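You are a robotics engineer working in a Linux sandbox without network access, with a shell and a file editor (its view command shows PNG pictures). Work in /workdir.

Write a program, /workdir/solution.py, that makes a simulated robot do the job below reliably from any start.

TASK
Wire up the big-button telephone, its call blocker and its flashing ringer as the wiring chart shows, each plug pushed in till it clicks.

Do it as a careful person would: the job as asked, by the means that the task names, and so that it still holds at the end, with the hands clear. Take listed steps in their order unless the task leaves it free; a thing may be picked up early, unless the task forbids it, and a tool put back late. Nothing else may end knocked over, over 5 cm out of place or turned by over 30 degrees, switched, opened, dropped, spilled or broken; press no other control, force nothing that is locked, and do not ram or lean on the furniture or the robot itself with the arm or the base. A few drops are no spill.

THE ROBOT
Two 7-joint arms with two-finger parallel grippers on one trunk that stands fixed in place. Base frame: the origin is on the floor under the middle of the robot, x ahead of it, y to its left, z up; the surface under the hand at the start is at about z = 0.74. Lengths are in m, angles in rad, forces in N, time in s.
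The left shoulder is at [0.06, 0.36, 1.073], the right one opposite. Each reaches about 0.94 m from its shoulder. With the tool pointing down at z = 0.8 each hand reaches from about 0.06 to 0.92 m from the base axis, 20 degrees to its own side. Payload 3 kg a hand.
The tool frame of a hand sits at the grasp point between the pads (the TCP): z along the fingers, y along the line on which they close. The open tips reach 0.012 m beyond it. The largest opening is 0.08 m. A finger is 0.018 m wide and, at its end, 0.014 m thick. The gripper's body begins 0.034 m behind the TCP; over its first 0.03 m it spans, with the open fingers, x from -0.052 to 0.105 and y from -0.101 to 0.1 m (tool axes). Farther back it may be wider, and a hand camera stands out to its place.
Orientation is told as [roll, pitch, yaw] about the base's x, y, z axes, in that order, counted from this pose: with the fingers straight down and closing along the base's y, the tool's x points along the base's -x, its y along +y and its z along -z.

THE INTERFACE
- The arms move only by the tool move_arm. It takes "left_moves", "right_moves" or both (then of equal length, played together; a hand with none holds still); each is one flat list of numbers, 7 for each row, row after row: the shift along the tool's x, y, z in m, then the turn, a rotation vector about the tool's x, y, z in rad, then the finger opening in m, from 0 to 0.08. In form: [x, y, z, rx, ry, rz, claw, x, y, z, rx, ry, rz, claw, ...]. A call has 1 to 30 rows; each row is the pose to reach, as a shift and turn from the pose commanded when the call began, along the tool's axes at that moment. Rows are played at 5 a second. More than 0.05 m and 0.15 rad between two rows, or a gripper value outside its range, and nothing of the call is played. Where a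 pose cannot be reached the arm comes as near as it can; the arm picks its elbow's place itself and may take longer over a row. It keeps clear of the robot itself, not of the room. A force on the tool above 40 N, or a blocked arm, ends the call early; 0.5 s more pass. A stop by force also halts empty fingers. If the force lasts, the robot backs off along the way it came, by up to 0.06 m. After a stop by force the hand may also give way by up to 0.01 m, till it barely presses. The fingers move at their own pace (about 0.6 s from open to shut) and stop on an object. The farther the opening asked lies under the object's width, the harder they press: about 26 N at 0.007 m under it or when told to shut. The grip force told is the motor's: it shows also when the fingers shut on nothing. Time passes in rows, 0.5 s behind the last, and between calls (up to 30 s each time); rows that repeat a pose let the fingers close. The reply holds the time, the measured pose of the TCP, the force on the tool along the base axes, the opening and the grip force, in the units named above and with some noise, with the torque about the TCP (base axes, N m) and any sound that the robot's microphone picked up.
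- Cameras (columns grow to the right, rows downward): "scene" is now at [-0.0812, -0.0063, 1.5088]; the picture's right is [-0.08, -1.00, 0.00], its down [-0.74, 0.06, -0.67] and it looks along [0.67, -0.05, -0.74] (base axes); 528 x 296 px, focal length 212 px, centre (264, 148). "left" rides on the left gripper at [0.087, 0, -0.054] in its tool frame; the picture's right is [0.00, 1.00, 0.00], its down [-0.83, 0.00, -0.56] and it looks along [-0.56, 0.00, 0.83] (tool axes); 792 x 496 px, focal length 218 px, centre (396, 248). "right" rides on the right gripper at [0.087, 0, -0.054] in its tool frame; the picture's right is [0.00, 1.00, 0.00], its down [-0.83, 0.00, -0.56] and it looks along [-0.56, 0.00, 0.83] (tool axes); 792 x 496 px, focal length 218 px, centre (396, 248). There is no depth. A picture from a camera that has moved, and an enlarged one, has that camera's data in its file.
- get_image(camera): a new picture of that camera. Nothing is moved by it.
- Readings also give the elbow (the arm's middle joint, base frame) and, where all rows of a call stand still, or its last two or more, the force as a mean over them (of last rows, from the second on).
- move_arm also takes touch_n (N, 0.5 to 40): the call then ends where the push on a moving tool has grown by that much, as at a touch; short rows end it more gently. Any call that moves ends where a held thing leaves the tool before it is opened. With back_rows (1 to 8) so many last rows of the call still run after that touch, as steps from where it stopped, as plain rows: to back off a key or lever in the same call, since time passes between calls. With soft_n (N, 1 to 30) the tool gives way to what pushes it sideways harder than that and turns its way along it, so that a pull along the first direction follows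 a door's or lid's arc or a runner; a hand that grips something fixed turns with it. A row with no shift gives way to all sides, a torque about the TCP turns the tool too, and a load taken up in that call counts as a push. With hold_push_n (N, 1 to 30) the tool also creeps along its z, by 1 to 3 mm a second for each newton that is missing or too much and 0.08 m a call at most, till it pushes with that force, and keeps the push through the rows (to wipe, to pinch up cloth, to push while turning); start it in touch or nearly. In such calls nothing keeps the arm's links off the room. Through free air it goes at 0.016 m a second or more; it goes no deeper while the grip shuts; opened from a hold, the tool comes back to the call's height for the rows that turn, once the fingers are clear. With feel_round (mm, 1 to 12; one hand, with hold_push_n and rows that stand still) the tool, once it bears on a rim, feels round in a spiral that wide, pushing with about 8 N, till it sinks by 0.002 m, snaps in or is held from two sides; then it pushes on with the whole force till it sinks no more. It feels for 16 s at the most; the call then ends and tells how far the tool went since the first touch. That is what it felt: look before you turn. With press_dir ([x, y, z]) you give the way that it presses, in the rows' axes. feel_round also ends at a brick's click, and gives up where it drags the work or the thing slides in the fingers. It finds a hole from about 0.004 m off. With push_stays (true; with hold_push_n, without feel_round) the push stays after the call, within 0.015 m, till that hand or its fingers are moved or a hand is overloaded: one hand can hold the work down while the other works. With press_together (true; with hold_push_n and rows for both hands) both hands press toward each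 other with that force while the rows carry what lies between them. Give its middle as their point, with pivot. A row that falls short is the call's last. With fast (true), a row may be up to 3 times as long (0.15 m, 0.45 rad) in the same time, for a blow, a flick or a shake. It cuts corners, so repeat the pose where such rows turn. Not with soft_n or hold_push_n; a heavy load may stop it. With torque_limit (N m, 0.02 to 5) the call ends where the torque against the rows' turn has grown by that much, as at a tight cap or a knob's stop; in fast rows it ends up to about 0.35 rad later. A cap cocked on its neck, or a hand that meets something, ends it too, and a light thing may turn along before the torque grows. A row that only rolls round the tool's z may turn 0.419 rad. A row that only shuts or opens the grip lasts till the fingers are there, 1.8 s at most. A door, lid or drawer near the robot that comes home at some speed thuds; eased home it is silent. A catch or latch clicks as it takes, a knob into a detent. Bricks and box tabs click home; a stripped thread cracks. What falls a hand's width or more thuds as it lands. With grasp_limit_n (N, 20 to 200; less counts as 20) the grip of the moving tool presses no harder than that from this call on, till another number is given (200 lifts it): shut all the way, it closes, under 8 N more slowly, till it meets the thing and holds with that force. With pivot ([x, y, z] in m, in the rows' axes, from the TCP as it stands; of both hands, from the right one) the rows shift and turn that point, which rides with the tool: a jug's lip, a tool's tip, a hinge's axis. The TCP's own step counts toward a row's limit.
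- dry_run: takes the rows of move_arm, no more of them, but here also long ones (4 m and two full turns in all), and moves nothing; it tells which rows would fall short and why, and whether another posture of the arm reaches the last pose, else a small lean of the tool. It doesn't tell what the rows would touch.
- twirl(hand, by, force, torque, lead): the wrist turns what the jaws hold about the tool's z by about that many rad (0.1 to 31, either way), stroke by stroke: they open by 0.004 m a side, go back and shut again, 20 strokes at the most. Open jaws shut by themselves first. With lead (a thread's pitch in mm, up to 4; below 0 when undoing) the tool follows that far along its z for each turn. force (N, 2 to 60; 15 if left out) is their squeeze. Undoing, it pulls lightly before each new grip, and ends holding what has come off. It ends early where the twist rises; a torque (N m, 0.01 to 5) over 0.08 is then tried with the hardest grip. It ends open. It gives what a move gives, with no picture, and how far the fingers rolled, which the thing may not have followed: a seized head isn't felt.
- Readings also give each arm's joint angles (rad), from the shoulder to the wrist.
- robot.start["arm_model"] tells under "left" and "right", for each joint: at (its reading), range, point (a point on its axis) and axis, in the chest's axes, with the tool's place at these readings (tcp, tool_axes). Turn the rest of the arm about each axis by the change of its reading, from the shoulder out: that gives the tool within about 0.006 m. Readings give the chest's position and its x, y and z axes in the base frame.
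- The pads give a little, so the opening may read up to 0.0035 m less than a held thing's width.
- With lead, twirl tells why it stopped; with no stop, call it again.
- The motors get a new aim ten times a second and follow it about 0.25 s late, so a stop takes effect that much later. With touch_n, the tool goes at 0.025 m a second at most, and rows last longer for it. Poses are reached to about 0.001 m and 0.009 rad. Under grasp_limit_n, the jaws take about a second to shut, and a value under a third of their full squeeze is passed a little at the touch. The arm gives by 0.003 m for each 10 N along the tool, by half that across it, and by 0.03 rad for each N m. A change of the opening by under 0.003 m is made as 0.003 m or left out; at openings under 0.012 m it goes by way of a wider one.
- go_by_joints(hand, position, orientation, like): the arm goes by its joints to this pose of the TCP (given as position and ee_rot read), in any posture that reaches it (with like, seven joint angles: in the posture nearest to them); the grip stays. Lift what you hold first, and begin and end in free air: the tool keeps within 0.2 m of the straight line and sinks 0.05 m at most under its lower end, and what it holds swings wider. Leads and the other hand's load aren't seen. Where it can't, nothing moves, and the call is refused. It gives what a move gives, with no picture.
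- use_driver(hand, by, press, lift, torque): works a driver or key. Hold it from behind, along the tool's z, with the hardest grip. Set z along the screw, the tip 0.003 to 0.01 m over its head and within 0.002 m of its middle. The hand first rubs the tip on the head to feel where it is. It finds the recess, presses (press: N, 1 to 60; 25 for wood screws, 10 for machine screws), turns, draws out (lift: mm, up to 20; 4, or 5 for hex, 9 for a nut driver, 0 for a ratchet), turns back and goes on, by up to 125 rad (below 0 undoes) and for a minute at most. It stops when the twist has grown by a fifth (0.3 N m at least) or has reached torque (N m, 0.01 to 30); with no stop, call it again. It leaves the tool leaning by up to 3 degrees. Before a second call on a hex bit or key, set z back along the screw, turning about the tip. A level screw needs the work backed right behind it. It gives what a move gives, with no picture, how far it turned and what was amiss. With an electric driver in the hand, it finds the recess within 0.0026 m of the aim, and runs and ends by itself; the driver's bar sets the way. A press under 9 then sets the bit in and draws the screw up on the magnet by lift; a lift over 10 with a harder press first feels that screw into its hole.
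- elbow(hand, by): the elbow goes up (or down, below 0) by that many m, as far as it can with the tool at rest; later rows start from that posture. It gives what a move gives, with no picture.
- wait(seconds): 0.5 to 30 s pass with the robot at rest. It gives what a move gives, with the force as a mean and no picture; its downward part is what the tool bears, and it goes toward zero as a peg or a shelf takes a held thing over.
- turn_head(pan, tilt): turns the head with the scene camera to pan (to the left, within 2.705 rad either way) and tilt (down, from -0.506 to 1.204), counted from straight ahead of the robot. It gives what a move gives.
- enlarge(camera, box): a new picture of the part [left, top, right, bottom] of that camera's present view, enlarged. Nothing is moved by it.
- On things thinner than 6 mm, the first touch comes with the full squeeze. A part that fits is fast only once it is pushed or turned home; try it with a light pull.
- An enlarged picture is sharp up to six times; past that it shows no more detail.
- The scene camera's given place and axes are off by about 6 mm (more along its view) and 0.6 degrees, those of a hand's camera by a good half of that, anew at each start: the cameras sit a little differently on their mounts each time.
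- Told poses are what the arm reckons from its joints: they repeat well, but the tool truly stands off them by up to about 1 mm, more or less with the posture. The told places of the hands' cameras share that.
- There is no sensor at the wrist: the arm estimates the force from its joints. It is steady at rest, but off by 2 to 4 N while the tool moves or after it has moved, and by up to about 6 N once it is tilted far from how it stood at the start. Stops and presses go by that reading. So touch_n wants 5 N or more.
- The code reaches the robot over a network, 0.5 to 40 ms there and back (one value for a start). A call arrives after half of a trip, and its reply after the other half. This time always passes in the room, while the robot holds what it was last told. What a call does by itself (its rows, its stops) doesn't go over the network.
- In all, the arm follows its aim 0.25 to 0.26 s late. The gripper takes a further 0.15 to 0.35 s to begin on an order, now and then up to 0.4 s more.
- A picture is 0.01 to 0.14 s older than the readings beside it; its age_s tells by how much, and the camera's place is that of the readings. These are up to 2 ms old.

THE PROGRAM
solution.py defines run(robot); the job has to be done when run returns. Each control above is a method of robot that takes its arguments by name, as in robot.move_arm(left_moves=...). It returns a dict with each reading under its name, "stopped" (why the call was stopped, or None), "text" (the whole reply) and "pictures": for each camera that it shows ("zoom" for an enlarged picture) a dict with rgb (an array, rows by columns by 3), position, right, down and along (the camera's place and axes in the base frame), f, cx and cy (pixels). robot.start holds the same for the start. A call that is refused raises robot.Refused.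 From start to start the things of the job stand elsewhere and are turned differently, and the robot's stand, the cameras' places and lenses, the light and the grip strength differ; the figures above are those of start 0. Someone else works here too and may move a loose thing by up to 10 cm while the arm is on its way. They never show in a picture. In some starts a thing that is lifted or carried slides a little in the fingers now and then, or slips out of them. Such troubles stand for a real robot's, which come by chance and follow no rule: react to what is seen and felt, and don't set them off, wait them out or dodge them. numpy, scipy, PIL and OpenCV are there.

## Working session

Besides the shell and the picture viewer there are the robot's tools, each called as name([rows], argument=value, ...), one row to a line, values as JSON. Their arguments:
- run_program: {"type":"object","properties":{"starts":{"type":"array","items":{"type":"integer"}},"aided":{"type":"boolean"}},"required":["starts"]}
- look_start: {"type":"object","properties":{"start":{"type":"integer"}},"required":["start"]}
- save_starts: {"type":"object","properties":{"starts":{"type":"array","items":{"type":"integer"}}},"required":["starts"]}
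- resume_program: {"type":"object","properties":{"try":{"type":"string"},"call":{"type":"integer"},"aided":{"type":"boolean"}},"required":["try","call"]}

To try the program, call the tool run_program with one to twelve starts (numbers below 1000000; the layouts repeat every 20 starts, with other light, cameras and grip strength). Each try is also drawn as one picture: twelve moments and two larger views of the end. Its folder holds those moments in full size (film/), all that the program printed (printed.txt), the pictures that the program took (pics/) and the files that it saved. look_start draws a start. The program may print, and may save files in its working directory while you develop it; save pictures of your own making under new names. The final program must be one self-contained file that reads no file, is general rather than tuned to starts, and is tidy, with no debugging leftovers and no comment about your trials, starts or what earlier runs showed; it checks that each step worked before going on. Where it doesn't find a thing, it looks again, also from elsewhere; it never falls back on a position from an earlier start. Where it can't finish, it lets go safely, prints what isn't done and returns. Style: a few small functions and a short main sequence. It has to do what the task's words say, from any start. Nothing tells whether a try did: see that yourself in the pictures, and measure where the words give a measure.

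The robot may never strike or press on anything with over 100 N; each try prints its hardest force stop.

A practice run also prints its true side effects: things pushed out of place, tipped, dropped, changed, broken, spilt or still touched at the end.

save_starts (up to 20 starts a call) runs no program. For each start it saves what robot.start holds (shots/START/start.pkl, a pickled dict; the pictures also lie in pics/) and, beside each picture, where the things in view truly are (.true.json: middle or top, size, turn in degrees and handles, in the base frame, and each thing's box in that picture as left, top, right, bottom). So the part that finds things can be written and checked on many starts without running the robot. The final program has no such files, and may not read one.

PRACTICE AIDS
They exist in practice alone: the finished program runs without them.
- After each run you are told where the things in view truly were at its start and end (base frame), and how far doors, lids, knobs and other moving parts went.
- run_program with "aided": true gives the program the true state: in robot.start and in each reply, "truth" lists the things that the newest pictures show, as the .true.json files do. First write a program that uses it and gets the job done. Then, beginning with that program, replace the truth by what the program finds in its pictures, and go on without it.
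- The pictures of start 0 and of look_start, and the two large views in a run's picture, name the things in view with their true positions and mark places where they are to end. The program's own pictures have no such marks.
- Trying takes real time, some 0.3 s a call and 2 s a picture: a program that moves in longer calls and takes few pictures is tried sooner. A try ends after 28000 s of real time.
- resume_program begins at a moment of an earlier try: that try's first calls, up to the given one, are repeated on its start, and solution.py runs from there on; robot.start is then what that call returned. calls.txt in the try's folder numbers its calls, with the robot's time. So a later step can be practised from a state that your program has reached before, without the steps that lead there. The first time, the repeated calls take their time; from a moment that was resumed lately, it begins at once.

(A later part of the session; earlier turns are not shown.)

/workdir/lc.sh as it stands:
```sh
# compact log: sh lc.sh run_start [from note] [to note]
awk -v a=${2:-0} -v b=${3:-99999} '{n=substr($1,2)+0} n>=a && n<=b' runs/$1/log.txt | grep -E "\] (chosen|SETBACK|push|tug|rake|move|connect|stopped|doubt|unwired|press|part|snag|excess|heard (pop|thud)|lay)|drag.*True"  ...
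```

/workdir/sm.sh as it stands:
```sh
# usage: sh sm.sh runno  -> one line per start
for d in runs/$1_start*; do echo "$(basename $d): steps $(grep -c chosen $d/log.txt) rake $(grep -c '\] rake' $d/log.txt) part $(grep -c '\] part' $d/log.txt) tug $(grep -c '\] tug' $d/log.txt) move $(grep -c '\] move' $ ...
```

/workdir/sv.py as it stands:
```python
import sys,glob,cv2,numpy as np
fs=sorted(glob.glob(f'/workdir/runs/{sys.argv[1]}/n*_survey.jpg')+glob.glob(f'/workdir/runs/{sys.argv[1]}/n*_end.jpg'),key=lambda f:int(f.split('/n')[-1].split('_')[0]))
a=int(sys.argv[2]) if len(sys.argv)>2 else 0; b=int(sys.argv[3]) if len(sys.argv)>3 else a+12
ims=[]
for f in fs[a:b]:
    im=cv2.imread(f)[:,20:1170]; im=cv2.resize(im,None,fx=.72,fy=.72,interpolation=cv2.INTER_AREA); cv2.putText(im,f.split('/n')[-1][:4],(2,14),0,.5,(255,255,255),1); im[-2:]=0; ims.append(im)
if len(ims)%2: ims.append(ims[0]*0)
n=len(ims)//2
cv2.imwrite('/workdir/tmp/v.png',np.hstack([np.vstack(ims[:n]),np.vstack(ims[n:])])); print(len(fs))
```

run_program(starts=[1,4,5,6,7,8,13,14,15,17,18,19])

```text
start 1: the program ran to its end; ended at 1281 s after 843 calls; force stops 0; side effects: none; picture: runs/028_start1/film.png
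truly, at the start (base frame, m): grey telephone lead middle [0.643, 0.125, 0.746]; grey lead plug middle [0.678, 0.274, 0.746], turned -12.0 degrees; grey lead plug middle [0.596, -0.021, 0.746], turned 159.0 degrees; white telephone lead middle [0.633, -0.119, 0.743]; white lead plug middle [0.621, 0.138, 0.746], turned 3.0 degrees; white lead plug middle [0.643, -0.377, 0.746], turned -178.0 degrees; blue telephone lead middle [0.605, -0.332, 0.743]; blue lead plug middle [0.643, -0.168, 0.746], turned -15.0 degrees; blue lead plug middle [0.568, -0.497, 0.746], turned 167.0 degrees; black telephone lead middle [0.693, -0.092, 0.743]; black lead plug middle [0.722, 0.061, 0.746], turned -11.0 degrees; black lead plug middle [0.663, -0.246, 0.746], turned 169.0 degrees; red telephone lead middle [0.566, -0.023, 0.743]; red lead plug middle [0.592, 0.282, 0.746], turned -5.0 degrees; red lead plug middle [0.542, -0.328, 0.746], turned 175.0 degrees; big-button telephone handset middle [0.825, -0.281, 0.815], turned -97.0 degrees
truly, at the end (base frame, m): grey telephone lead middle [0.673, 0.245, 0.759]; grey lead plug middle [0.757, 0.295, 0.77], turned -93.0 degrees; grey lead plug middle [0.752, 0.191, 0.77], turned -93.0 degrees; white telephone lead middle [0.632, -0.022, 0.753]; white lead plug middle [0.749, 0.145, 0.77], turned -92.0 degrees; white lead plug middle [0.734, -0.175, 0.77], turned -95.0 degrees; blue telephone lead middle [0.64, -0.319, 0.756]; blue lead plug middle [0.729, -0.265, 0.77], turned -93.0 degrees; blue lead plug middle [0.721, -0.396, 0.77], turned -93.0 degrees; black telephone lead middle [0.66, 0.051, 0.756]; black lead plug middle [0.744, 0.099, 0.77], turned -93.0 degrees; black lead plug middle [0.74, 0.004, 0.77], turned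 -94.0 degrees; red telephone lead middle [0.675, -0.273, 0.75]; red lead plug middle [0.737, -0.044, 0.77], turned -93.0 degrees; red lead plug middle [0.717, -0.452, 0.77], turned -93.0 degrees; big-button telephone handset middle [0.835, -0.286, 0.815], turned -93.0 degrees
Not done: 0

start 4: the program ran to its end; ended at 1287 s after 849 calls; force stops 0; side effects: none; picture: runs/028_start4/film.png
truly, at the start (base frame, m): grey telephone lead middle [0.628, 0.294, 0.743]; grey lead plug middle [0.614, 0.447, 0.746], turned 5.0 degrees; grey lead plug middle [0.64, 0.142, 0.746], turned -175.0 degrees; white telephone lead middle [0.595, 0.042, 0.743]; white lead plug middle [0.596, 0.3, 0.746], turned 1.0 degrees; white lead plug middle [0.593, -0.215, 0.746], turned 180.0 degrees; blue telephone lead middle [0.632, -0.188, 0.744]; blue lead plug middle [0.675, -0.025, 0.746], turned -20.0 degrees; blue lead plug middle [0.62, -0.354, 0.746], turned -176.0 degrees; black telephone lead middle [0.587, -0.073, 0.747]; black lead plug middle [0.455, -0.02, 0.72], turned 81.0 degrees; black lead plug middle [0.68, -0.188, 0.746], turned -165.0 degrees; red telephone lead middle [0.599, -0.027, 0.744]; red lead plug middle [0.541, 0.272, 0.746], turned 12.0 degrees; red lead plug middle [0.676, -0.318, 0.746], turned -160.0 degrees; wiring chart middle [0.982, 0.251, 0.873], turned -91.0 degrees
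truly, at the end (base frame, m): grey telephone lead middle [0.624, 0.344, 0.756]; grey lead plug middle [0.701, 0.406, 0.77], turned -87.0 degrees; grey lead plug middle [0.707, 0.302, 0.77], turned -86.0 degrees; white telephone lead middle [0.609, 0.086, 0.752]; white lead plug middle [0.71, 0.256, 0.77], turned -86.0 degrees; white lead plug middle [0.73, -0.053, 0.77], turned -87.0 degrees; blue telephone lead middle [0.651, -0.22, 0.76]; blue lead plug middle [0.735, -0.144, 0.77], turned -89.0 degrees; blue lead plug middle [0.741, -0.285, 0.77], turned -85.0 degrees; black telephone lead middle [0.66, 0.192, 0.764]; black lead plug middle [0.711, 0.211, 0.77], turned -87.0 degrees; black lead plug middle [0.717, 0.116, 0.77], turned 88.0 degrees; red telephone lead middle [0.638, -0.143, 0.75]; red lead plug middle [0.719, 0.068, 0.77], turned -87.0 degrees; red lead plug middle [0.743, -0.341, 0.77], turned -87.0 degrees; big-button telephone handset middle [0.842, -0.153, 0.815], turned -87.0 degrees
Not done: 0

start 5: the program ran to its end; ended at 1313 s after 888 calls; force stops 0; side effects: none; picture: runs/028_start5/film.png
truly, at the start (base frame, m): grey telephone lead middle [0.592, 0.205, 0.743]; grey lead plug middle [0.61, 0.357, 0.746], turned -7.0 degrees; grey lead plug middle [0.572, 0.053, 0.746], turned 173.0 degrees; white telephone lead middle [0.556, -0.128, 0.743]; white lead plug middle [0.524, 0.127, 0.746], turned 7.0 degrees; white lead plug middle [0.588, -0.385, 0.746], turned -173.0 degrees; blue telephone lead middle [0.503, -0.166, 0.743]; blue lead plug middle [0.505, 0.003, 0.746], turned -1.0 degrees; blue lead plug middle [0.501, -0.334, 0.746], turned 179.0 degrees; black telephone lead middle [0.601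, 0.004, 0.743]; black lead plug middle [0.62, 0.159, 0.746], turned -7.0 degrees; black lead plug middle [0.581, -0.151, 0.746], turned 173.0 degrees; red telephone lead middle [0.48, -0.007, 0.743]; red lead plug middle [0.493, 0.299, 0.746], turned -2.0 degrees; red lead plug middle [0.467, -0.313, 0.746], turned 178.0 degrees; big-button telephone handset middle [0.752, -0.246, 0.815], turned -96.0 degrees
truly, at the end (base frame, m): grey telephone lead middle [0.62, 0.285, 0.76]; grey lead plug middle [0.706, 0.333, 0.77], turned -96.0 degrees; grey lead plug middle [0.696, 0.229, 0.77], turned -97.0 degrees; white telephone lead middle [0.563, 0.032, 0.752]; white lead plug middle [0.691, 0.183, 0.77], turned -96.0 degrees; white lead plug middle [0.658, -0.13, 0.77], turned -96.0 degrees; blue telephone lead middle [0.555, -0.271, 0.757]; blue lead plug middle [0.648, -0.219, 0.77], turned -96.0 degrees; blue lead plug middle [0.632, -0.355, 0.77], turned -97.0 degrees; black telephone lead middle [0.596, 0.093, 0.757]; black lead plug middle [0.684, 0.138, 0.77], turned -97.0 degrees; black lead plug middle [0.674, 0.043, 0.77], turned -96.0 degrees; red telephone lead middle [0.524, -0.198, 0.751]; red lead plug middle [0.669, -0.004, 0.77], turned -96.0 degrees; red lead plug middle [0.625, -0.411, 0.77], turned -96.0 degrees; big-button telephone handset middle [0.753, -0.246, 0.815], turned -96.0 degrees
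Not done: 0

start 6: the program ran to its end; ended at 1415 s after 1073 calls; force stops 0; side effects: none; picture: runs/028_start6/film.png
truly, at the start (base frame, m): grey telephone lead middle [0.714, 0.155, 0.743]; grey lead plug middle [0.731, 0.307, 0.746], turned -7.0 degrees; grey lead plug middle [0.696, 0.003, 0.746], turned 173.0 degrees; white telephone lead middle [0.697, -0.128, 0.743]; white lead plug middle [0.651, 0.125, 0.746], turned 9.0 degrees; white lead plug middle [0.741, -0.382, 0.746], turned -170.0 degrees; blue telephone lead middle [0.652, -0.261, 0.743]; blue lead plug middle [0.613, -0.101, 0.746], turned 24.0 degrees; blue lead plug middle [0.647, -0.428, 0.746], turned 171.0 degrees; black telephone lead middle [0.73, -0.089, 0.743]; black lead plug middle [0.725, 0.067, 0.746], turned 1.0 degrees; black lead plug middle [0.733, -0.245, 0.746], turned -179.0 degrees; red telephone lead middle [0.587, -0.141, 0.743]; red lead plug middle [0.597, 0.165, 0.746], turned -2.0 degrees; red lead plug middle [0.576, -0.447, 0.746], turned 178.0 degrees
truly, at the end (base frame, m): grey telephone lead middle [0.716, 0.254, 0.757]; grey lead plug middle [0.798, 0.307, 0.77], turned -92.0 degrees; grey lead plug middle [0.796, 0.203, 0.77], turned -92.0 degrees; white telephone lead middle [0.675, 0.001, 0.751]; white lead plug middle [0.794, 0.156, 0.77], turned -89.0 degrees; white lead plug middle [0.786, -0.144, 0.77], turned -91.0 degrees; blue telephone lead middle [0.701, -0.287, 0.763]; blue lead plug middle [0.78, -0.233, 0.77], turned -94.0 degrees; blue lead plug middle [0.781, -0.385, 0.77], turned -92.0 degrees; black telephone lead middle [0.708, 0.058, 0.756]; black lead plug middle [0.792, 0.111, 0.77], turned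 -92.0 degrees; black lead plug middle [0.789, 0.016, 0.77], turned -91.0 degrees; red telephone lead middle [0.659, -0.237, 0.751]; red lead plug middle [0.787, -0.032, 0.77], turned -91.0 degrees; red lead plug middle [0.777, -0.441, 0.77], turned -92.0 degrees; big-button telephone handset middle [0.888, -0.255, 0.815], turned -94.0 degrees
Not done: 0

start 7: the program ran to its end; ended at 1822 s after 1181 calls; force stops 1, the hardest at 40 N; side effects: none; picture: runs/028_start7/film.png
truly, at the start (base frame, m): grey telephone lead middle [0.572, 0.19, 0.743]; grey lead plug middle [0.583, 0.343, 0.746], turned -4.0 degrees; grey lead plug middle [0.56, 0.038, 0.746], turned 176.0 degrees; white telephone lead middle [0.597, -0.035, 0.743]; white lead plug middle [0.634, 0.22, 0.746], turned -9.0 degrees; white lead plug middle [0.558, -0.29, 0.746], turned 173.0 degrees; blue telephone lead middle [0.594, -0.279, 0.743]; blue lead plug middle [0.6, -0.111, 0.746], turned -1.0 degrees; blue lead plug middle [0.592, -0.448, 0.746], turned 180.0 degrees; black telephone lead middle [0.63, -0.072, 0.743]; black lead plug middle [0.638, 0.084, 0.746], turned -3.0 degrees; black lead plug middle [0.62, -0.228, 0.746], turned 177.0 degrees; red telephone lead middle [0.544, -0.029, 0.744]; red lead plug middle [0.468, 0.267, 0.746], turned 15.0 degrees; red lead plug middle [0.625, -0.323, 0.746], turned -170.0 degrees; big-button telephone handset middle [0.774, -0.248, 0.815], turned -92.0 degrees
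truly, at the end (base frame, m): grey telephone lead middle [0.588, 0.253, 0.756]; grey lead plug middle [0.653, 0.327, 0.77], turned -87.0 degrees; grey lead plug middle [0.659, 0.223, 0.77], turned -87.0 degrees; white telephone lead middle [0.571, 0.037, 0.756]; white lead plug middle [0.661, 0.177, 0.77], turned 94.0 degrees; white lead plug middle [0.677, -0.142, 0.77], turned 89.0 degrees; blue telephone lead middle [0.597, -0.306, 0.755]; blue lead plug middle [0.676, -0.232, 0.77], turned -90.0 degrees; blue lead plug middle [0.69, -0.364, 0.77], turned -87.0 degrees; black telephone lead middle [0.582, 0.072, 0.759]; black lead plug middle [0.661, 0.131, 0.77], turned -83.0 degrees; black lead plug middle [0.666, 0.036, 0.77], turned -87.0 degrees; red telephone lead middle [0.557, -0.227, 0.751]; red lead plug middle [0.669, -0.012, 0.77], turned -86.0 degrees; red lead plug middle [0.69, -0.42, 0.77], turned -87.0 degrees; big-button telephone handset middle [0.783, -0.248, 0.815], turned -90.0 degrees
Not done: 0

start 8: the program ran to its end; ended at 1888 s after 1141 calls; force stops 0; side effects: none; picture: runs/028_start8/film.png
truly, at the start (base frame, m): grey telephone lead middle [0.548, 0.074, 0.743]; grey lead plug middle [0.539, 0.227, 0.746], turned 3.0 degrees; grey lead plug middle [0.553, -0.079, 0.746], turned -179.0 degrees; white telephone lead middle [0.576, -0.157, 0.743]; white lead plug middle [0.607, 0.091, 0.746], turned 6.0 degrees; white lead plug middle [0.527, -0.406, 0.746], turned 177.0 degrees; blue telephone lead middle [0.485, -0.391, 0.743]; blue lead plug middle [0.52, -0.226, 0.746], turned -12.0 degrees; blue lead plug middle [0.451, -0.556, 0.746], turned 168.0 degrees; black telephone lead middle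 [0.572, -0.156, 0.745]; black lead plug middle [0.567, 0.0, 0.746], turned 1.0 degrees; black lead plug middle [0.566, -0.312, 0.746], turned 174.0 degrees; red telephone lead middle [0.448, -0.092, 0.743]; red lead plug middle [0.481, 0.213, 0.746], turned -6.0 degrees; red lead plug middle [0.415, -0.396, 0.746], turned 174.0 degrees; wiring chart middle [0.87, 0.106, 0.873], turned -89.0 degrees
truly, at the end (base frame, m): grey telephone lead middle [0.563, 0.179, 0.758]; grey lead plug middle [0.649, 0.229, 0.77], turned -96.0 degrees; grey lead plug middle [0.639, 0.125, 0.77], turned -95.0 degrees; white telephone lead middle [0.581, -0.118, 0.764]; white lead plug middle [0.634, 0.079, 0.77], turned -93.0 degrees; white lead plug middle [0.592, -0.222, 0.769], turned -88.0 degrees; blue telephone lead middle [0.55, -0.34, 0.764]; blue lead plug middle [0.592, -0.311, 0.77], turned 88.0 degrees; blue lead plug middle [0.585, -0.46, 0.77], turned 83.0 degrees; black telephone lead middle [0.541, -0.012, 0.755]; black lead plug middle [0.628, 0.034, 0.77], turned -96.0 degrees; black lead plug middle [0.62, -0.061, 0.769], turned -95.0 degrees; red telephone lead middle [0.525, -0.277, 0.763]; red lead plug middle [0.615, -0.109, 0.769], turned 82.0 degrees; big-button telephone middle [0.702, -0.272, 0.773], turned -94.0 degrees; big-button telephone handset middle [0.698, -0.332, 0.815], turned -94.0 degrees
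Not done: 1

start 13: the program ran to its end; ended at 1289 s after 868 calls; force stops 1, the hardest at 40 N; side effects: none; picture: runs/028_start13/film.png
truly, at the start (base frame, m): grey telephone lead middle [0.625, 0.203, 0.743]; grey lead plug middle [0.601, 0.354, 0.746], turned 9.0 degrees; grey lead plug middle [0.647, 0.052, 0.746], turned -171.0 degrees; white telephone lead middle [0.616, -0.144, 0.743]; white lead plug middle [0.603, 0.112, 0.746], turned 2.0 degrees; white lead plug middle [0.612, -0.399, 0.746], turned -174.0 degrees; blue telephone lead middle [0.688, -0.194, 0.743]; blue lead plug middle [0.692, -0.025, 0.746], turned -1.0 degrees; blue lead plug middle [0.684, -0.362, 0.746], turned 179.0 degrees; black telephone lead middle [0.725, -0.181, 0.743]; black lead plug middle [0.721, -0.025, 0.746], turned 1.0 degrees; black lead plug middle [0.728, -0.338, 0.746], turned -179.0 degrees; red telephone lead middle [0.582, -0.035, 0.743]; red lead plug middle [0.545, 0.268, 0.746], turned 8.0 degrees; red lead plug middle [0.644, -0.332, 0.746], turned -160.0 degrees; big-button telephone handset middle [0.853, -0.237, 0.815], turned -92.0 degrees
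truly, at the end (base frame, m): grey telephone lead middle [0.677, 0.285, 0.759]; grey lead plug middle [0.759, 0.34, 0.77], turned -91.0 degrees; grey lead plug middle [0.757, 0.236, 0.769], turned -90.0 degrees; white telephone lead middle [0.659, 0.021, 0.755]; white lead plug middle [0.757, 0.19, 0.77], turned -89.0 degrees; white lead plug middle [0.757, -0.13, 0.77], turned -91.0 degrees; blue telephone lead middle [0.669, -0.289, 0.756]; blue lead plug middle [0.757, -0.22, 0.77], turned -90.0 degrees; blue lead plug middle [0.755, -0.352, 0.77], turned -90.0 degrees; black telephone lead middle [0.672, 0.095, 0.756]; black lead plug middle [0.755, 0.144, 0.77], turned -90.0 degrees; black lead plug middle [0.755, 0.049, 0.77], turned -89.0 degrees; red telephone lead middle [0.631, -0.206, 0.751]; red lead plug middle [0.754, 0.001, 0.77], turned -90.0 degrees; red lead plug middle [0.752, -0.407, 0.77], turned -91.0 degrees; big-button telephone handset middle [0.863, -0.236, 0.815], turned -90.0 degrees
Not done: 0

start 14: the program ran to its end; ended at 1348 s after 875 calls; force stops 0; side effects: none; picture: runs/028_start14/film.png
truly, at the start (base frame, m): grey telephone lead middle [0.703, 0.216, 0.743]; grey lead plug middle [0.731, 0.366, 0.746], turned -11.0 degrees; grey lead plug middle [0.673, 0.066, 0.746], turned 169.0 degrees; white telephone lead middle [0.655, 0.027, 0.743]; white lead plug middle [0.662, 0.285, 0.746], turned -2.0 degrees; white lead plug middle [0.646, -0.231, 0.746], turned 178.0 degrees; blue telephone lead middle [0.684, -0.248, 0.743]; blue lead plug middle [0.677, -0.079, 0.746], turned 2.0 degrees; blue lead plug middle [0.69, -0.416, 0.746], turned -178.0 degrees; black telephone lead middle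 [0.715, -0.024, 0.743]; black lead plug middle [0.719, 0.132, 0.746], turned -2.0 degrees; black lead plug middle [0.709, -0.18, 0.746], turned 178.0 degrees; red telephone lead middle [0.61, -0.035, 0.743]; red lead plug middle [0.585, 0.27, 0.746], turned 5.0 degrees; red lead plug middle [0.636, -0.34, 0.746], turned -175.0 degrees; big-button telephone handset middle [0.869, -0.231, 0.815], turned -90.0 degrees
truly, at the end (base frame, m): grey telephone lead middle [0.705, 0.294, 0.76]; grey lead plug middle [0.788, 0.349, 0.77], turned -93.0 degrees; grey lead plug middle [0.785, 0.244, 0.77], turned -91.0 degrees; white telephone lead middle [0.671, 0.037, 0.752]; white lead plug middle [0.784, 0.198, 0.77], turned -91.0 degrees; white lead plug middle [0.777, -0.122, 0.77], turned -90.0 degrees; blue telephone lead middle [0.686, -0.281, 0.756]; blue lead plug middle [0.775, -0.212, 0.77], turned -91.0 degrees; blue lead plug middle [0.771, -0.343, 0.77], turned -92.0 degrees; black telephone lead middle [0.697, 0.099, 0.758]; black lead plug middle [0.781, 0.153, 0.77], turned -92.0 degrees; black lead plug middle [0.779, 0.057, 0.77], turned -92.0 degrees; red telephone lead middle [0.649, -0.196, 0.751]; red lead plug middle [0.777, 0.009, 0.77], turned -91.0 degrees; red lead plug middle [0.767, -0.399, 0.77], turned -92.0 degrees; big-button telephone handset middle [0.882, -0.229, 0.815], turned -91.0 degrees
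Not done: 0

start 15: the program ran to its end; ended at 1048 s after 713 calls; force stops 0; side effects: none; picture: runs/028_start15/film.png
truly, at the start (base frame, m): grey telephone lead middle [0.617, 0.298, 0.743]; grey lead plug middle [0.631, 0.45, 0.746], turned -5.0 degrees; grey lead plug middle [0.602, 0.146, 0.746], turned 175.0 degrees; white telephone lead middle [0.564, 0.141, 0.743]; white lead plug middle [0.573, 0.398, 0.746], turned -2.0 degrees; white lead plug middle [0.553, -0.117, 0.746], turned 178.0 degrees; blue telephone lead middle [0.653, -0.163, 0.743]; blue lead plug middle [0.631, 0.004, 0.746], turned 8.0 degrees; blue lead plug middle [0.676, -0.33, 0.746], turned -172.0 degrees; black telephone lead middle [0.631, 0.111, 0.743]; black lead plug middle [0.675, 0.261, 0.746], turned -17.0 degrees; black lead plug middle [0.585, -0.039, 0.746], turned 163.0 degrees; red telephone lead middle [0.531, -0.003, 0.743]; red lead plug middle [0.516, 0.303, 0.746], turned 3.0 degrees; red lead plug middle [0.546, -0.309, 0.746], turned -177.0 degrees; big-button telephone handset middle [0.816, -0.082, 0.815], turned -88.0 degrees
truly, at the end (base frame, m): grey telephone lead middle [0.609, 0.424, 0.759]; grey lead plug middle [0.687, 0.484, 0.77], turned -89.0 degrees; grey lead plug middle [0.692, 0.379, 0.77], turned -88.0 degrees; white telephone lead middle [0.588, 0.169, 0.752]; white lead plug middle [0.692, 0.333, 0.77], turned -87.0 degrees; white lead plug middle [0.706, 0.019, 0.77], turned -89.0 degrees; blue telephone lead middle [0.625, -0.147, 0.756]; blue lead plug middle [0.709, -0.071, 0.77], turned -88.0 degrees; blue lead plug middle [0.714, -0.208, 0.77], turned -88.0 degrees; black telephone lead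 middle [0.613, 0.231, 0.755]; black lead plug middle [0.693, 0.287, 0.77], turned -88.0 degrees; black lead plug middle [0.696, 0.193, 0.769], turned -88.0 degrees; red telephone lead middle [0.583, -0.068, 0.751]; red lead plug middle [0.698, 0.144, 0.77], turned -88.0 degrees; red lead plug middle [0.714, -0.264, 0.769], turned -88.0 degrees; big-button telephone handset middle [0.817, -0.082, 0.815], turned -88.0 degrees
Not done: 0

start 17: the program ran to its end; ended at 1926 s after 1222 calls; force stops 0; side effects: none; picture: runs/028_start17/film.png
truly, at the start (base frame, m): grey telephone lead middle [0.577, 0.122, 0.745]; grey lead plug middle [0.663, 0.248, 0.746], turned -39.0 degrees; grey lead plug middle [0.519, -0.017, 0.746], turned 165.0 degrees; white telephone lead middle [0.505, 0.011, 0.743]; white lead plug middle [0.551, 0.264, 0.746], turned -8.0 degrees; white lead plug middle [0.474, -0.244, 0.746], turned 175.0 degrees; blue telephone lead middle [0.57, -0.318, 0.743]; blue lead plug middle [0.532, -0.154, 0.746], turned 14.0 degrees; blue lead plug middle [0.606, -0.483, 0.746], turned -167.0 degrees; black telephone lead middle [0.443, -0.068, 0.723]; black lead plug middle [0.549, -0.143, 0.747], turned 49.0 degrees; red telephone lead middle [0.543, -0.013, 0.746]; red lead plug middle [0.615, 0.267, 0.746], turned -16.0 degrees; red lead plug middle [0.545, -0.296, 0.746], turned 170.0 degrees; big-button telephone handset middle [0.742, -0.278, 0.815], turned -96.0 degrees; big-button telephone middle [0.748, -0.218, 0.773], turned -96.0 degrees
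truly, at the end (base frame, m): grey telephone lead middle [0.609, 0.249, 0.762]; grey lead plug middle [0.697, 0.3, 0.77], turned -97.0 degrees; grey lead plug middle [0.679, 0.195, 0.769], turned -91.0 degrees; white telephone lead middle [0.579, -0.008, 0.757]; white lead plug middle [0.68, 0.15, 0.77], turned -94.0 degrees; white lead plug middle [0.647, -0.162, 0.77], turned -96.0 degrees; blue telephone lead middle [0.544, -0.315, 0.755]; blue lead plug middle [0.638, -0.251, 0.77], turned -96.0 degrees; blue lead plug middle [0.622, -0.388, 0.77], turned -96.0 degrees; black telephone lead middle [0.589, 0.048, 0.755]; black lead plug middle [0.662, 0.011, 0.77], turned 85.0 degrees; red telephone lead middle [0.558, -0.196, 0.755]; red lead plug middle [0.658, -0.037, 0.77], turned 79.0 degrees; red lead plug middle [0.614, -0.443, 0.77], turned -69.0 degrees; big-button telephone handset middle [0.743, -0.278, 0.815], turned -96.0 degrees; wiring chart middle [0.945, 0.105, 0.873], turned -110.0 degrees
Not done: 1

start 18: the program ran to its end; ended at 1351 s after 900 calls; force stops 0; side effects: none; picture: runs/028_start18/film.png
truly, at the start (base frame, m): grey telephone lead middle [0.669, 0.23, 0.743]; grey lead plug middle [0.685, 0.382, 0.746], turned -6.0 degrees; grey lead plug middle [0.653, 0.078, 0.746], turned 174.0 degrees; white telephone lead middle [0.659, 0.003, 0.743]; white lead plug middle [0.64, 0.258, 0.746], turned 12.0 degrees; white lead plug middle [0.649, -0.255, 0.746], turned 177.0 degrees; blue telephone lead middle [0.636, -0.267, 0.743]; blue lead plug middle [0.625, -0.099, 0.746], turned 4.0 degrees; blue lead plug middle [0.649, -0.435, 0.746], turned -176.0 degrees; black telephone lead middle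 [0.699, 0.074, 0.743]; black lead plug middle [0.716, 0.229, 0.746], turned -7.0 degrees; black lead plug middle [0.681, -0.081, 0.746], turned 173.0 degrees; red telephone lead middle [0.56, 0.019, 0.743]; red lead plug middle [0.568, 0.325, 0.746], turned -1.0 degrees; red lead plug middle [0.553, -0.287, 0.746], turned 179.0 degrees; big-button telephone handset middle [0.817, -0.203, 0.815], turned -97.0 degrees
truly, at the end (base frame, m): grey telephone lead middle [0.676, 0.294, 0.759]; grey lead plug middle [0.738, 0.381, 0.77], turned -89.0 degrees; grey lead plug middle [0.736, 0.277, 0.77], turned -89.0 degrees; white telephone lead middle [0.671, 0.099, 0.751]; white lead plug middle [0.735, 0.232, 0.771], turned -92.0 degrees; white lead plug middle [0.73, -0.101, 0.77], turned -94.0 degrees; blue telephone lead middle [0.639, -0.255, 0.755]; blue lead plug middle [0.729, -0.192, 0.77], turned -91.0 degrees; blue lead plug middle [0.725, -0.31, 0.77], turned -91.0 degrees; black telephone lead middle [0.649, 0.136, 0.757]; black lead plug middle [0.732, 0.186, 0.77], turned -92.0 degrees; black lead plug middle [0.73, 0.09, 0.77], turned -91.0 degrees; red telephone lead middle [0.602, -0.163, 0.751]; red lead plug middle [0.729, 0.043, 0.77], turned -91.0 degrees; red lead plug middle [0.721, -0.366, 0.77], turned -92.0 degrees; big-button telephone handset middle [0.834, -0.21, 0.815], turned -91.0 degrees
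Not done: 0

start 19: the program ran to its end; ended at 1100 s after 753 calls; force stops 0; side effects: none; picture: runs/028_start19/film.png
truly, at the start (base frame, m): grey telephone lead middle [0.632, 0.247, 0.743]; grey lead plug middle [0.632, 0.4, 0.746], turned 0.0 degrees; grey lead plug middle [0.63, 0.094, 0.746], turned 180.0 degrees; white telephone lead middle [0.53, 0.0, 0.743]; white lead plug middle [0.527, 0.257, 0.746], turned 1.0 degrees; white lead plug middle [0.551, -0.256, 0.746], turned -174.0 degrees; blue telephone lead middle [0.589, -0.222, 0.743]; blue lead plug middle [0.595, -0.053, 0.746], turned -2.0 degrees; blue lead plug middle [0.585, -0.39, 0.746], turned 178.0 degrees; black telephone lead middle [0.655, 0.069, 0.743]; black lead plug middle [0.669, 0.225, 0.746], turned -6.0 degrees; black lead plug middle [0.639, -0.086, 0.746], turned 174.0 degrees; red telephone lead middle [0.562, -0.06, 0.743]; red lead plug middle [0.624, 0.239, 0.746], turned -14.0 degrees; red lead plug middle [0.474, -0.352, 0.746], turned 163.0 degrees; big-button telephone handset middle [0.761, -0.178, 0.815], turned -99.0 degrees
truly, at the end (base frame, m): grey telephone lead middle [0.621, 0.349, 0.758]; grey lead plug middle [0.703, 0.408, 0.77], turned -92.0 degrees; grey lead plug middle [0.698, 0.304, 0.77], turned -90.0 degrees; white telephone lead middle [0.587, 0.092, 0.754]; white lead plug middle [0.698, 0.258, 0.77], turned -91.0 degrees; white lead plug middle [0.687, -0.077, 0.77], turned -93.0 degrees; blue telephone lead middle [0.594, -0.229, 0.755]; blue lead plug middle [0.685, -0.167, 0.77], turned -92.0 degrees; blue lead plug middle [0.678, -0.283, 0.77], turned -92.0 degrees; black telephone lead middle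 [0.61, 0.161, 0.755]; black lead plug middle [0.693, 0.213, 0.769], turned -92.0 degrees; black lead plug middle [0.691, 0.117, 0.77], turned -91.0 degrees; red telephone lead middle [0.562, -0.127, 0.752]; red lead plug middle [0.688, 0.07, 0.77], turned 87.0 degrees; red lead plug middle [0.674, -0.339, 0.77], turned 87.0 degrees; big-button telephone handset middle [0.791, -0.186, 0.815], turned -93.0 degrees
Not done: 0
```

```bash
cd /workdir; sh sm.sh 028
```

```text
028_start1: steps 22 rake 1 part 1 tug 1 move 9 probes 13 setb 0 thud 0 stop 0  end 10
028_start13: steps 24 rake 3 part 3 tug 3 move 5 probes 10 setb 2 thud 0 stop 1  end 10
028_start14: steps 24 rake 2 part 1 tug 0 move 10 probes 10 setb 1 thud 0 stop 1  end 10
028_start15: steps 18 rake 3 part 0 tug 0 move 5 probes 12 setb 0 thud 0 stop 0  end 10
028_start17: steps 40 rake 4 part 2 tug 12 move 9 probes 10 setb 18 thud 0 stop 0  end 9
028_start18: steps 25 rake 3 part 0 tug 3 move 5 probes 11 setb 2 thud 0 stop 0  end 10
028_start19: steps 17 rake 1 part 1 tug 0 move 5 probes 10 setb 0 thud 0 stop 0  end 10
028_start4: steps 23 rake 2 part 3 tug 2 move 5 probes 10 setb 3 thud 0 stop 0  end 10
028_start5: steps 25 rake 2 part 3 tug 1 move 8 probes 11 setb 1 thud 0 stop 0  end 10
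028_start6: steps 27 rake 2 part 1 tug 2 move 8 probes 10 setb 3 thud 0 stop 0  end 10
028_start7: steps 34 rake 5 part 1 tug 1 move 16 probes 11 setb 2 thud 0 stop 1  end 10
028_start8: steps 40 rake 22 part 1 tug 0 move 6 probes 12 setb 18 thud 0 stop 0  end 9
```

```bash
cd /workdir && cp solution.py tmp/solution_028.py; sh lc.sh 028_start8 | cut -c1-150 | sed -n '12,26p'; python3 sv.py 028_start8 12 22
```

```text
[101c379] red* .645 .154 -1.5 |part red .0 -.4
[107c401] red* .633 .119 -1.1 |move .545 [.633 .119] [.708 .16 ] .0
[113c427] blue .473 .153 1.2 |move .413 [.473 .153] [.498 .124 ] .0
[119c453] blue .498 .119 1.0 |move .563 [.498 .119] [.523 .088 ] -.5
[125c479] blue .523 .088 0.6 |connect r telephone BELL .3 .005 |OK
[137c532] white .178 .050 1.2 |rake
[142c551] white .174 .055 1.3 |rake
[147c570] white .174 .064 1.5 |rake
[153c591] white .203 .147 2.4 |connect r call blocker PHONE .12 .007 |OK |doubt call blocker PHONE .571
[166c639] white .599 .157 -2.4 |move 1.045 [.599 .157] [.574 .178] 1.1
[173c667] white .581 .180 -1.7 |connect r telephone LINE .12 .007 |push False 2 -.023 [-.980 31.090 1. ] |snag None [.005 -.003 .002] [.564 -.228 .777
[187c742] white .453 .023 -3.0 |rake |snag stopped in row 1 ( [-.000 .001 .032] [.59 |SETBACK the right hand did not arrive |doubt call blocker PHONE 
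[194c759] white .448 .024 -3.0 |rake |snag stopped in row 2 ( [-.000 .000 .017] [.59 |SETBACK the right hand did not arrive
[200c776] white .455 .022 -3.0 |lay the white lead offers no hold |rake |snag stopped in row 1 ( [-.000 .000 .032] [.59 |SETBACK the right hand did no
[209c794] white .451 .022 -3.0 |rake |snag stopped in row 1 ( [-.000 -.000 .032] [.5 |SETBACK the right hand did not arrive |doubt call blocker PHONE 
41
```

View /workdir/tmp/v.png

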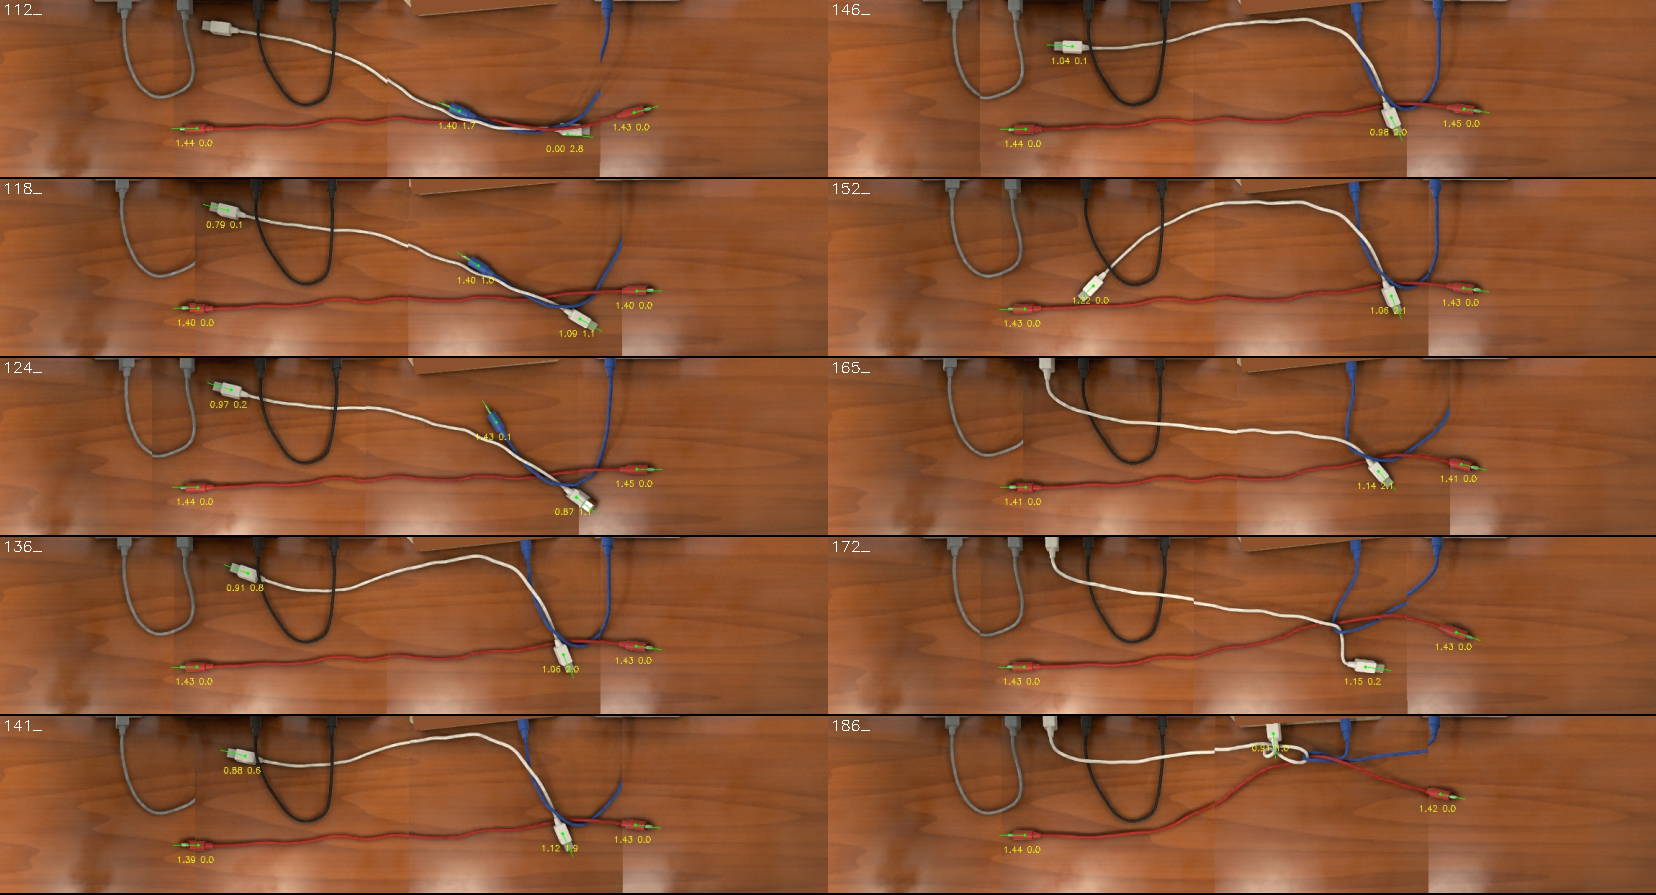

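```bash
cd /workdir && sh lc.sh 028_start17 | cut -c1-135 | sed -n '1,26p'; python3 sv.py 028_start17 0 16
```

```text
[11c30] black .458 .111 -0.6 |part blue .0 .4
[17c52] black .456 .112 -0.7 |connect l power block 6 V .12 .007 |OK
[29c98] white* .056 .154 1.5 |move .499 [.056 .154] [.056 .196] .0
[35c125] red* .048 .095 1.4 |move 1.414 [.048 .095] [.123 .142] .0
[41c152] grey .077 .059 0.9 |connect l line terminal LINE .12 .007 |OK
[53c200] grey .225 .175 -1.7 |move .885 [.225 .175] [.225 .124 ] .5
[59c226] grey .221 .123 -1.2 |connect l call blocker LINE .12 .007 |push False 2 -.038 [.505 29.121 0. ] |snag None [.003 -.000 .005] [
[72c281] grey .176 .095 -1.2 |tug 2.642 [.085 .131] [.079 .111] -.5
[78c307] grey .092 .013 0.1 |connect l call blocker LINE .3 .005 |SETBACK call blocker LINE was not found
[88c332] grey .088 .012 0.1 |move .651 [.088 .012] [.063 .07 ] .0 |SETBACK the grey lead does not lie as it seeme
[94c346] grey .179 .119 -1.5 |tug 3.606 [.070 .129] [.013 .149] .5 |SETBACK the fingers did not close on the grey 
[101c369] grey .092 .013 0.1 |tug 1.254 [.096 .054 ] [.071 .110] .0 |SETBACK the fingers did not close on the grey 
[108c393] grey .088 .013 0.1 |connect l call blocker LINE .3 .005 |SETBACK call blocker LINE was not found
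[119c419] grey .179 .118 -1.5 |tug 3.419 [.053 .127 ] [.028 .132] .0 |SETBACK the fingers did not close on the grey 
[126c443] grey .092 .013 0.1 |move .642 [.092 .013] [.067 .07 ] .0 |SETBACK the fingers did not close on the grey 
[133c466] red* .123 .136 1.2 |move 1.096 [.123 .136] [.173 .142 ] .0 |doubt power block 6 V .464
[140c493] black .309 .316 3.1 |tug 5.114 [.31 .236] [.306 .177] -1.1
[146c519] black .313 .318 3.0 |tug 4.567 [.322 .239] [.313 .185] -1.1
[152c546] black .267 .234 2.0 |connect l call blocker 6 V .12 .007 |OK
[165c595] red* .454 .042 -1.7 |rake
[170c616] red* .424 .117 -2.1 |move 1.821 [.424 .117] [.474 .214 ] .5
[177c644] blue .784 .017 -1.2 |rake
[183c664] blue .487 .155 2.2 |connect r telephone BELL .3 .005 |OK
[196c718] blue .779 .031 -0.7 |connect r flashing ringer BELL .3 .005 |OK
[208c766] white .06 .196 1.6 |connect l call blocker PHONE .12 .007 |OK |doubt call blocker PHONE .434
41
```

View /workdir/tmp/v.png

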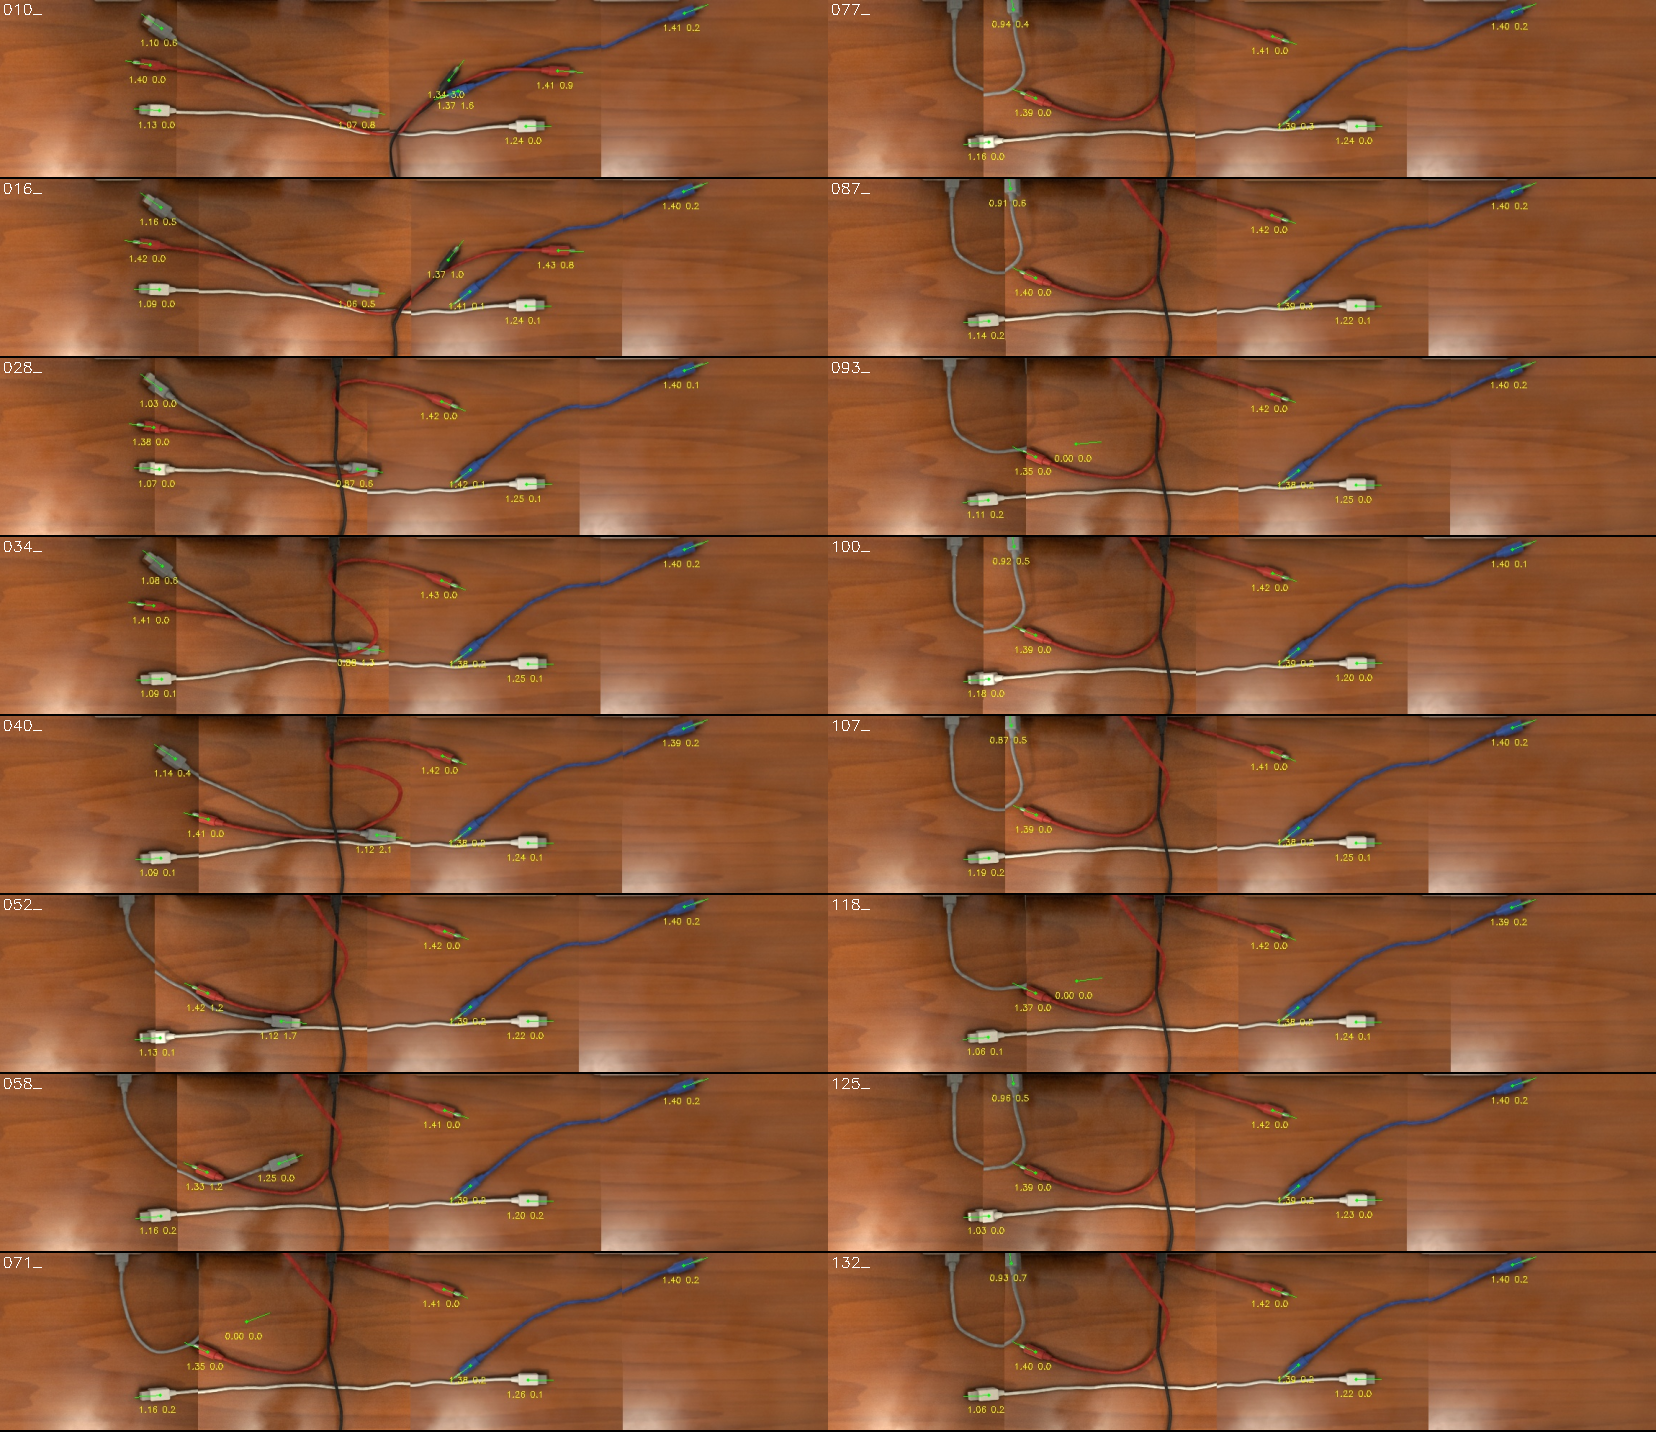

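```bash
cd /workdir && grep -h -B2 -A3 "\] push False" runs/028_*/log.txt | grep -E "\] (grip|probe|push|press|snag|stopped)" | sed -e 's/  */ /g' | cut -c1-165; echo; grep "\] snag None" runs/028_*/log.txt runs/020*/log.txt | sed -e 's/  */ /g; s/runs.//; s/.log.txt//' | cut -c1-170
```

```text
[65 c242] grip 0.0002 0.0 0.0141 42.8 [0.2183 0.1261 0.0142]
[66 c249] probe (0, 0) [0.0008 0.0056 0.0004] [ 0.1 -1.3 1.3]
[67 c264] push False 2 -0.0387 [ 0.5059 29.121 0. ]
[68 c267] snag None [ 0.0035 -0.0008 0.0054] [0.6404 0.2015 0.7844] [ 1.4 -0.2 2.1] [ 0.649 0.641 -0.344 2.068 0.476 0.375 -0.166]
[115 c416] grip 0.0002 0.0 0.0112 23.0 [0.4906 0.1412 0.0143]
[116 c423] probe (0, 0) [ 0.0001 0.0053 -0.0006] [-0.5 -2.1 -2.5]
[117 c466] push False 2 -0.0112 [ 2.5137 31.8362 2.3 ]
[119 c485] push True 1 -0.0202 [-0.4308 19.7098 1.6 ]
[120 c486] press True False 0.0266 0.0094
[102 c391] grip -0.0002 -0.25 0.0113 25.0 [0.4594 0.107 0.0146]
[103 c398] probe (0, 0) [-0.0004 0.0043 -0.0003] [ 1.7 0.8 -0.8]
[104 c451] push False 1 0.0001 [ 2.3451 31.7199 3. ]
[106 c470] push True 1 -0.0199 [ 0.9653 17.7651 1.4 ]
[107 c471] press True False 0.0261 0.0094
[53 c191] grip -0.0006 0.0 0.0148 38.1 [0.1538 0.1138 0.0136]
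[54 c198] probe (0, 0) [0.0002 0.0084 0.001 ] [-1.2 0.7 -1.6]
[55 c214] push False 2 -0.0407 [ 0.5237 30.9738 1.8 ]
[56 c217] snag None [0.0043 0.002 0.0037] [0.6133 0.222 0.7836] [ 0.8 1.7 -0.3] [ 0.096 0.548 0.12 2.197 -0.316 0.286 0.548]
[281 c1121] grip -0.0004 0.0 0.0148 38.1 [0.1368 0.1287 0.0135]
[282 c1128] probe (0, 0) [0.0004 0.0118 0.0003] [-1.8 0.4 -0.4]
[283 c1145] push False 2 -0.042 [-0.5964 31.3136 1.9 ]
[285 c1165] push True 0 -0.0056 [ 0.931 16.074 0. ]
[286 c1166] press True False 0.0119 0.009
[179 c682] grip 0.0002 0.0 0.0144 34.8 [0.5754 0.1778 0.0142]
[180 c689] probe (0, 0) [ 0.0001 0.0109 -0.0021] [ 1.6 -1.5 -6.9]
[181 c724] push False 2 -0.0239 [-0.9801 31.0903 1. ]
[182 c727] snag None [ 0.005 -0.0035 0.0023] [ 0.5644 -0.228 0.7774] [ 7.6 -1.6 -1.3] [-2.126 -0.625 2.522 2.295 0.983 0.33 -0.449]

028_start17:[68 c267] snag None [ 0.0035 -0.0008 0.0054] [0.6404 0.2015 0.7844] [ 1.4 -0.2 2.1] [ 0.649 0.641 -0.344 2.068 0.476 0.375 -0.166]
028_start7:[56 c217] snag None [0.0043 0.002 0.0037] [0.6133 0.222 0.7836] [ 0.8 1.7 -0.3] [ 0.096 0.548 0.12 2.197 -0.316 0.286 0.548]
028_start8:[182 c727] snag None [ 0.005 -0.0035 0.0023] [ 0.5644 -0.228 0.7774] [ 7.6 -1.6 -1.3] [-2.126 -0.625 2.522 2.295 0.983 0.33 -0.449]
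020_start0:[215 c797] snag None [-0.001 0. -0.0094] [ 0.5891 -0.4722 0.8556] [-0.9 -0.6 -2.1] [-2.847 -0.644 2.391 1.951 -2.138 -0.571 2.061]
```

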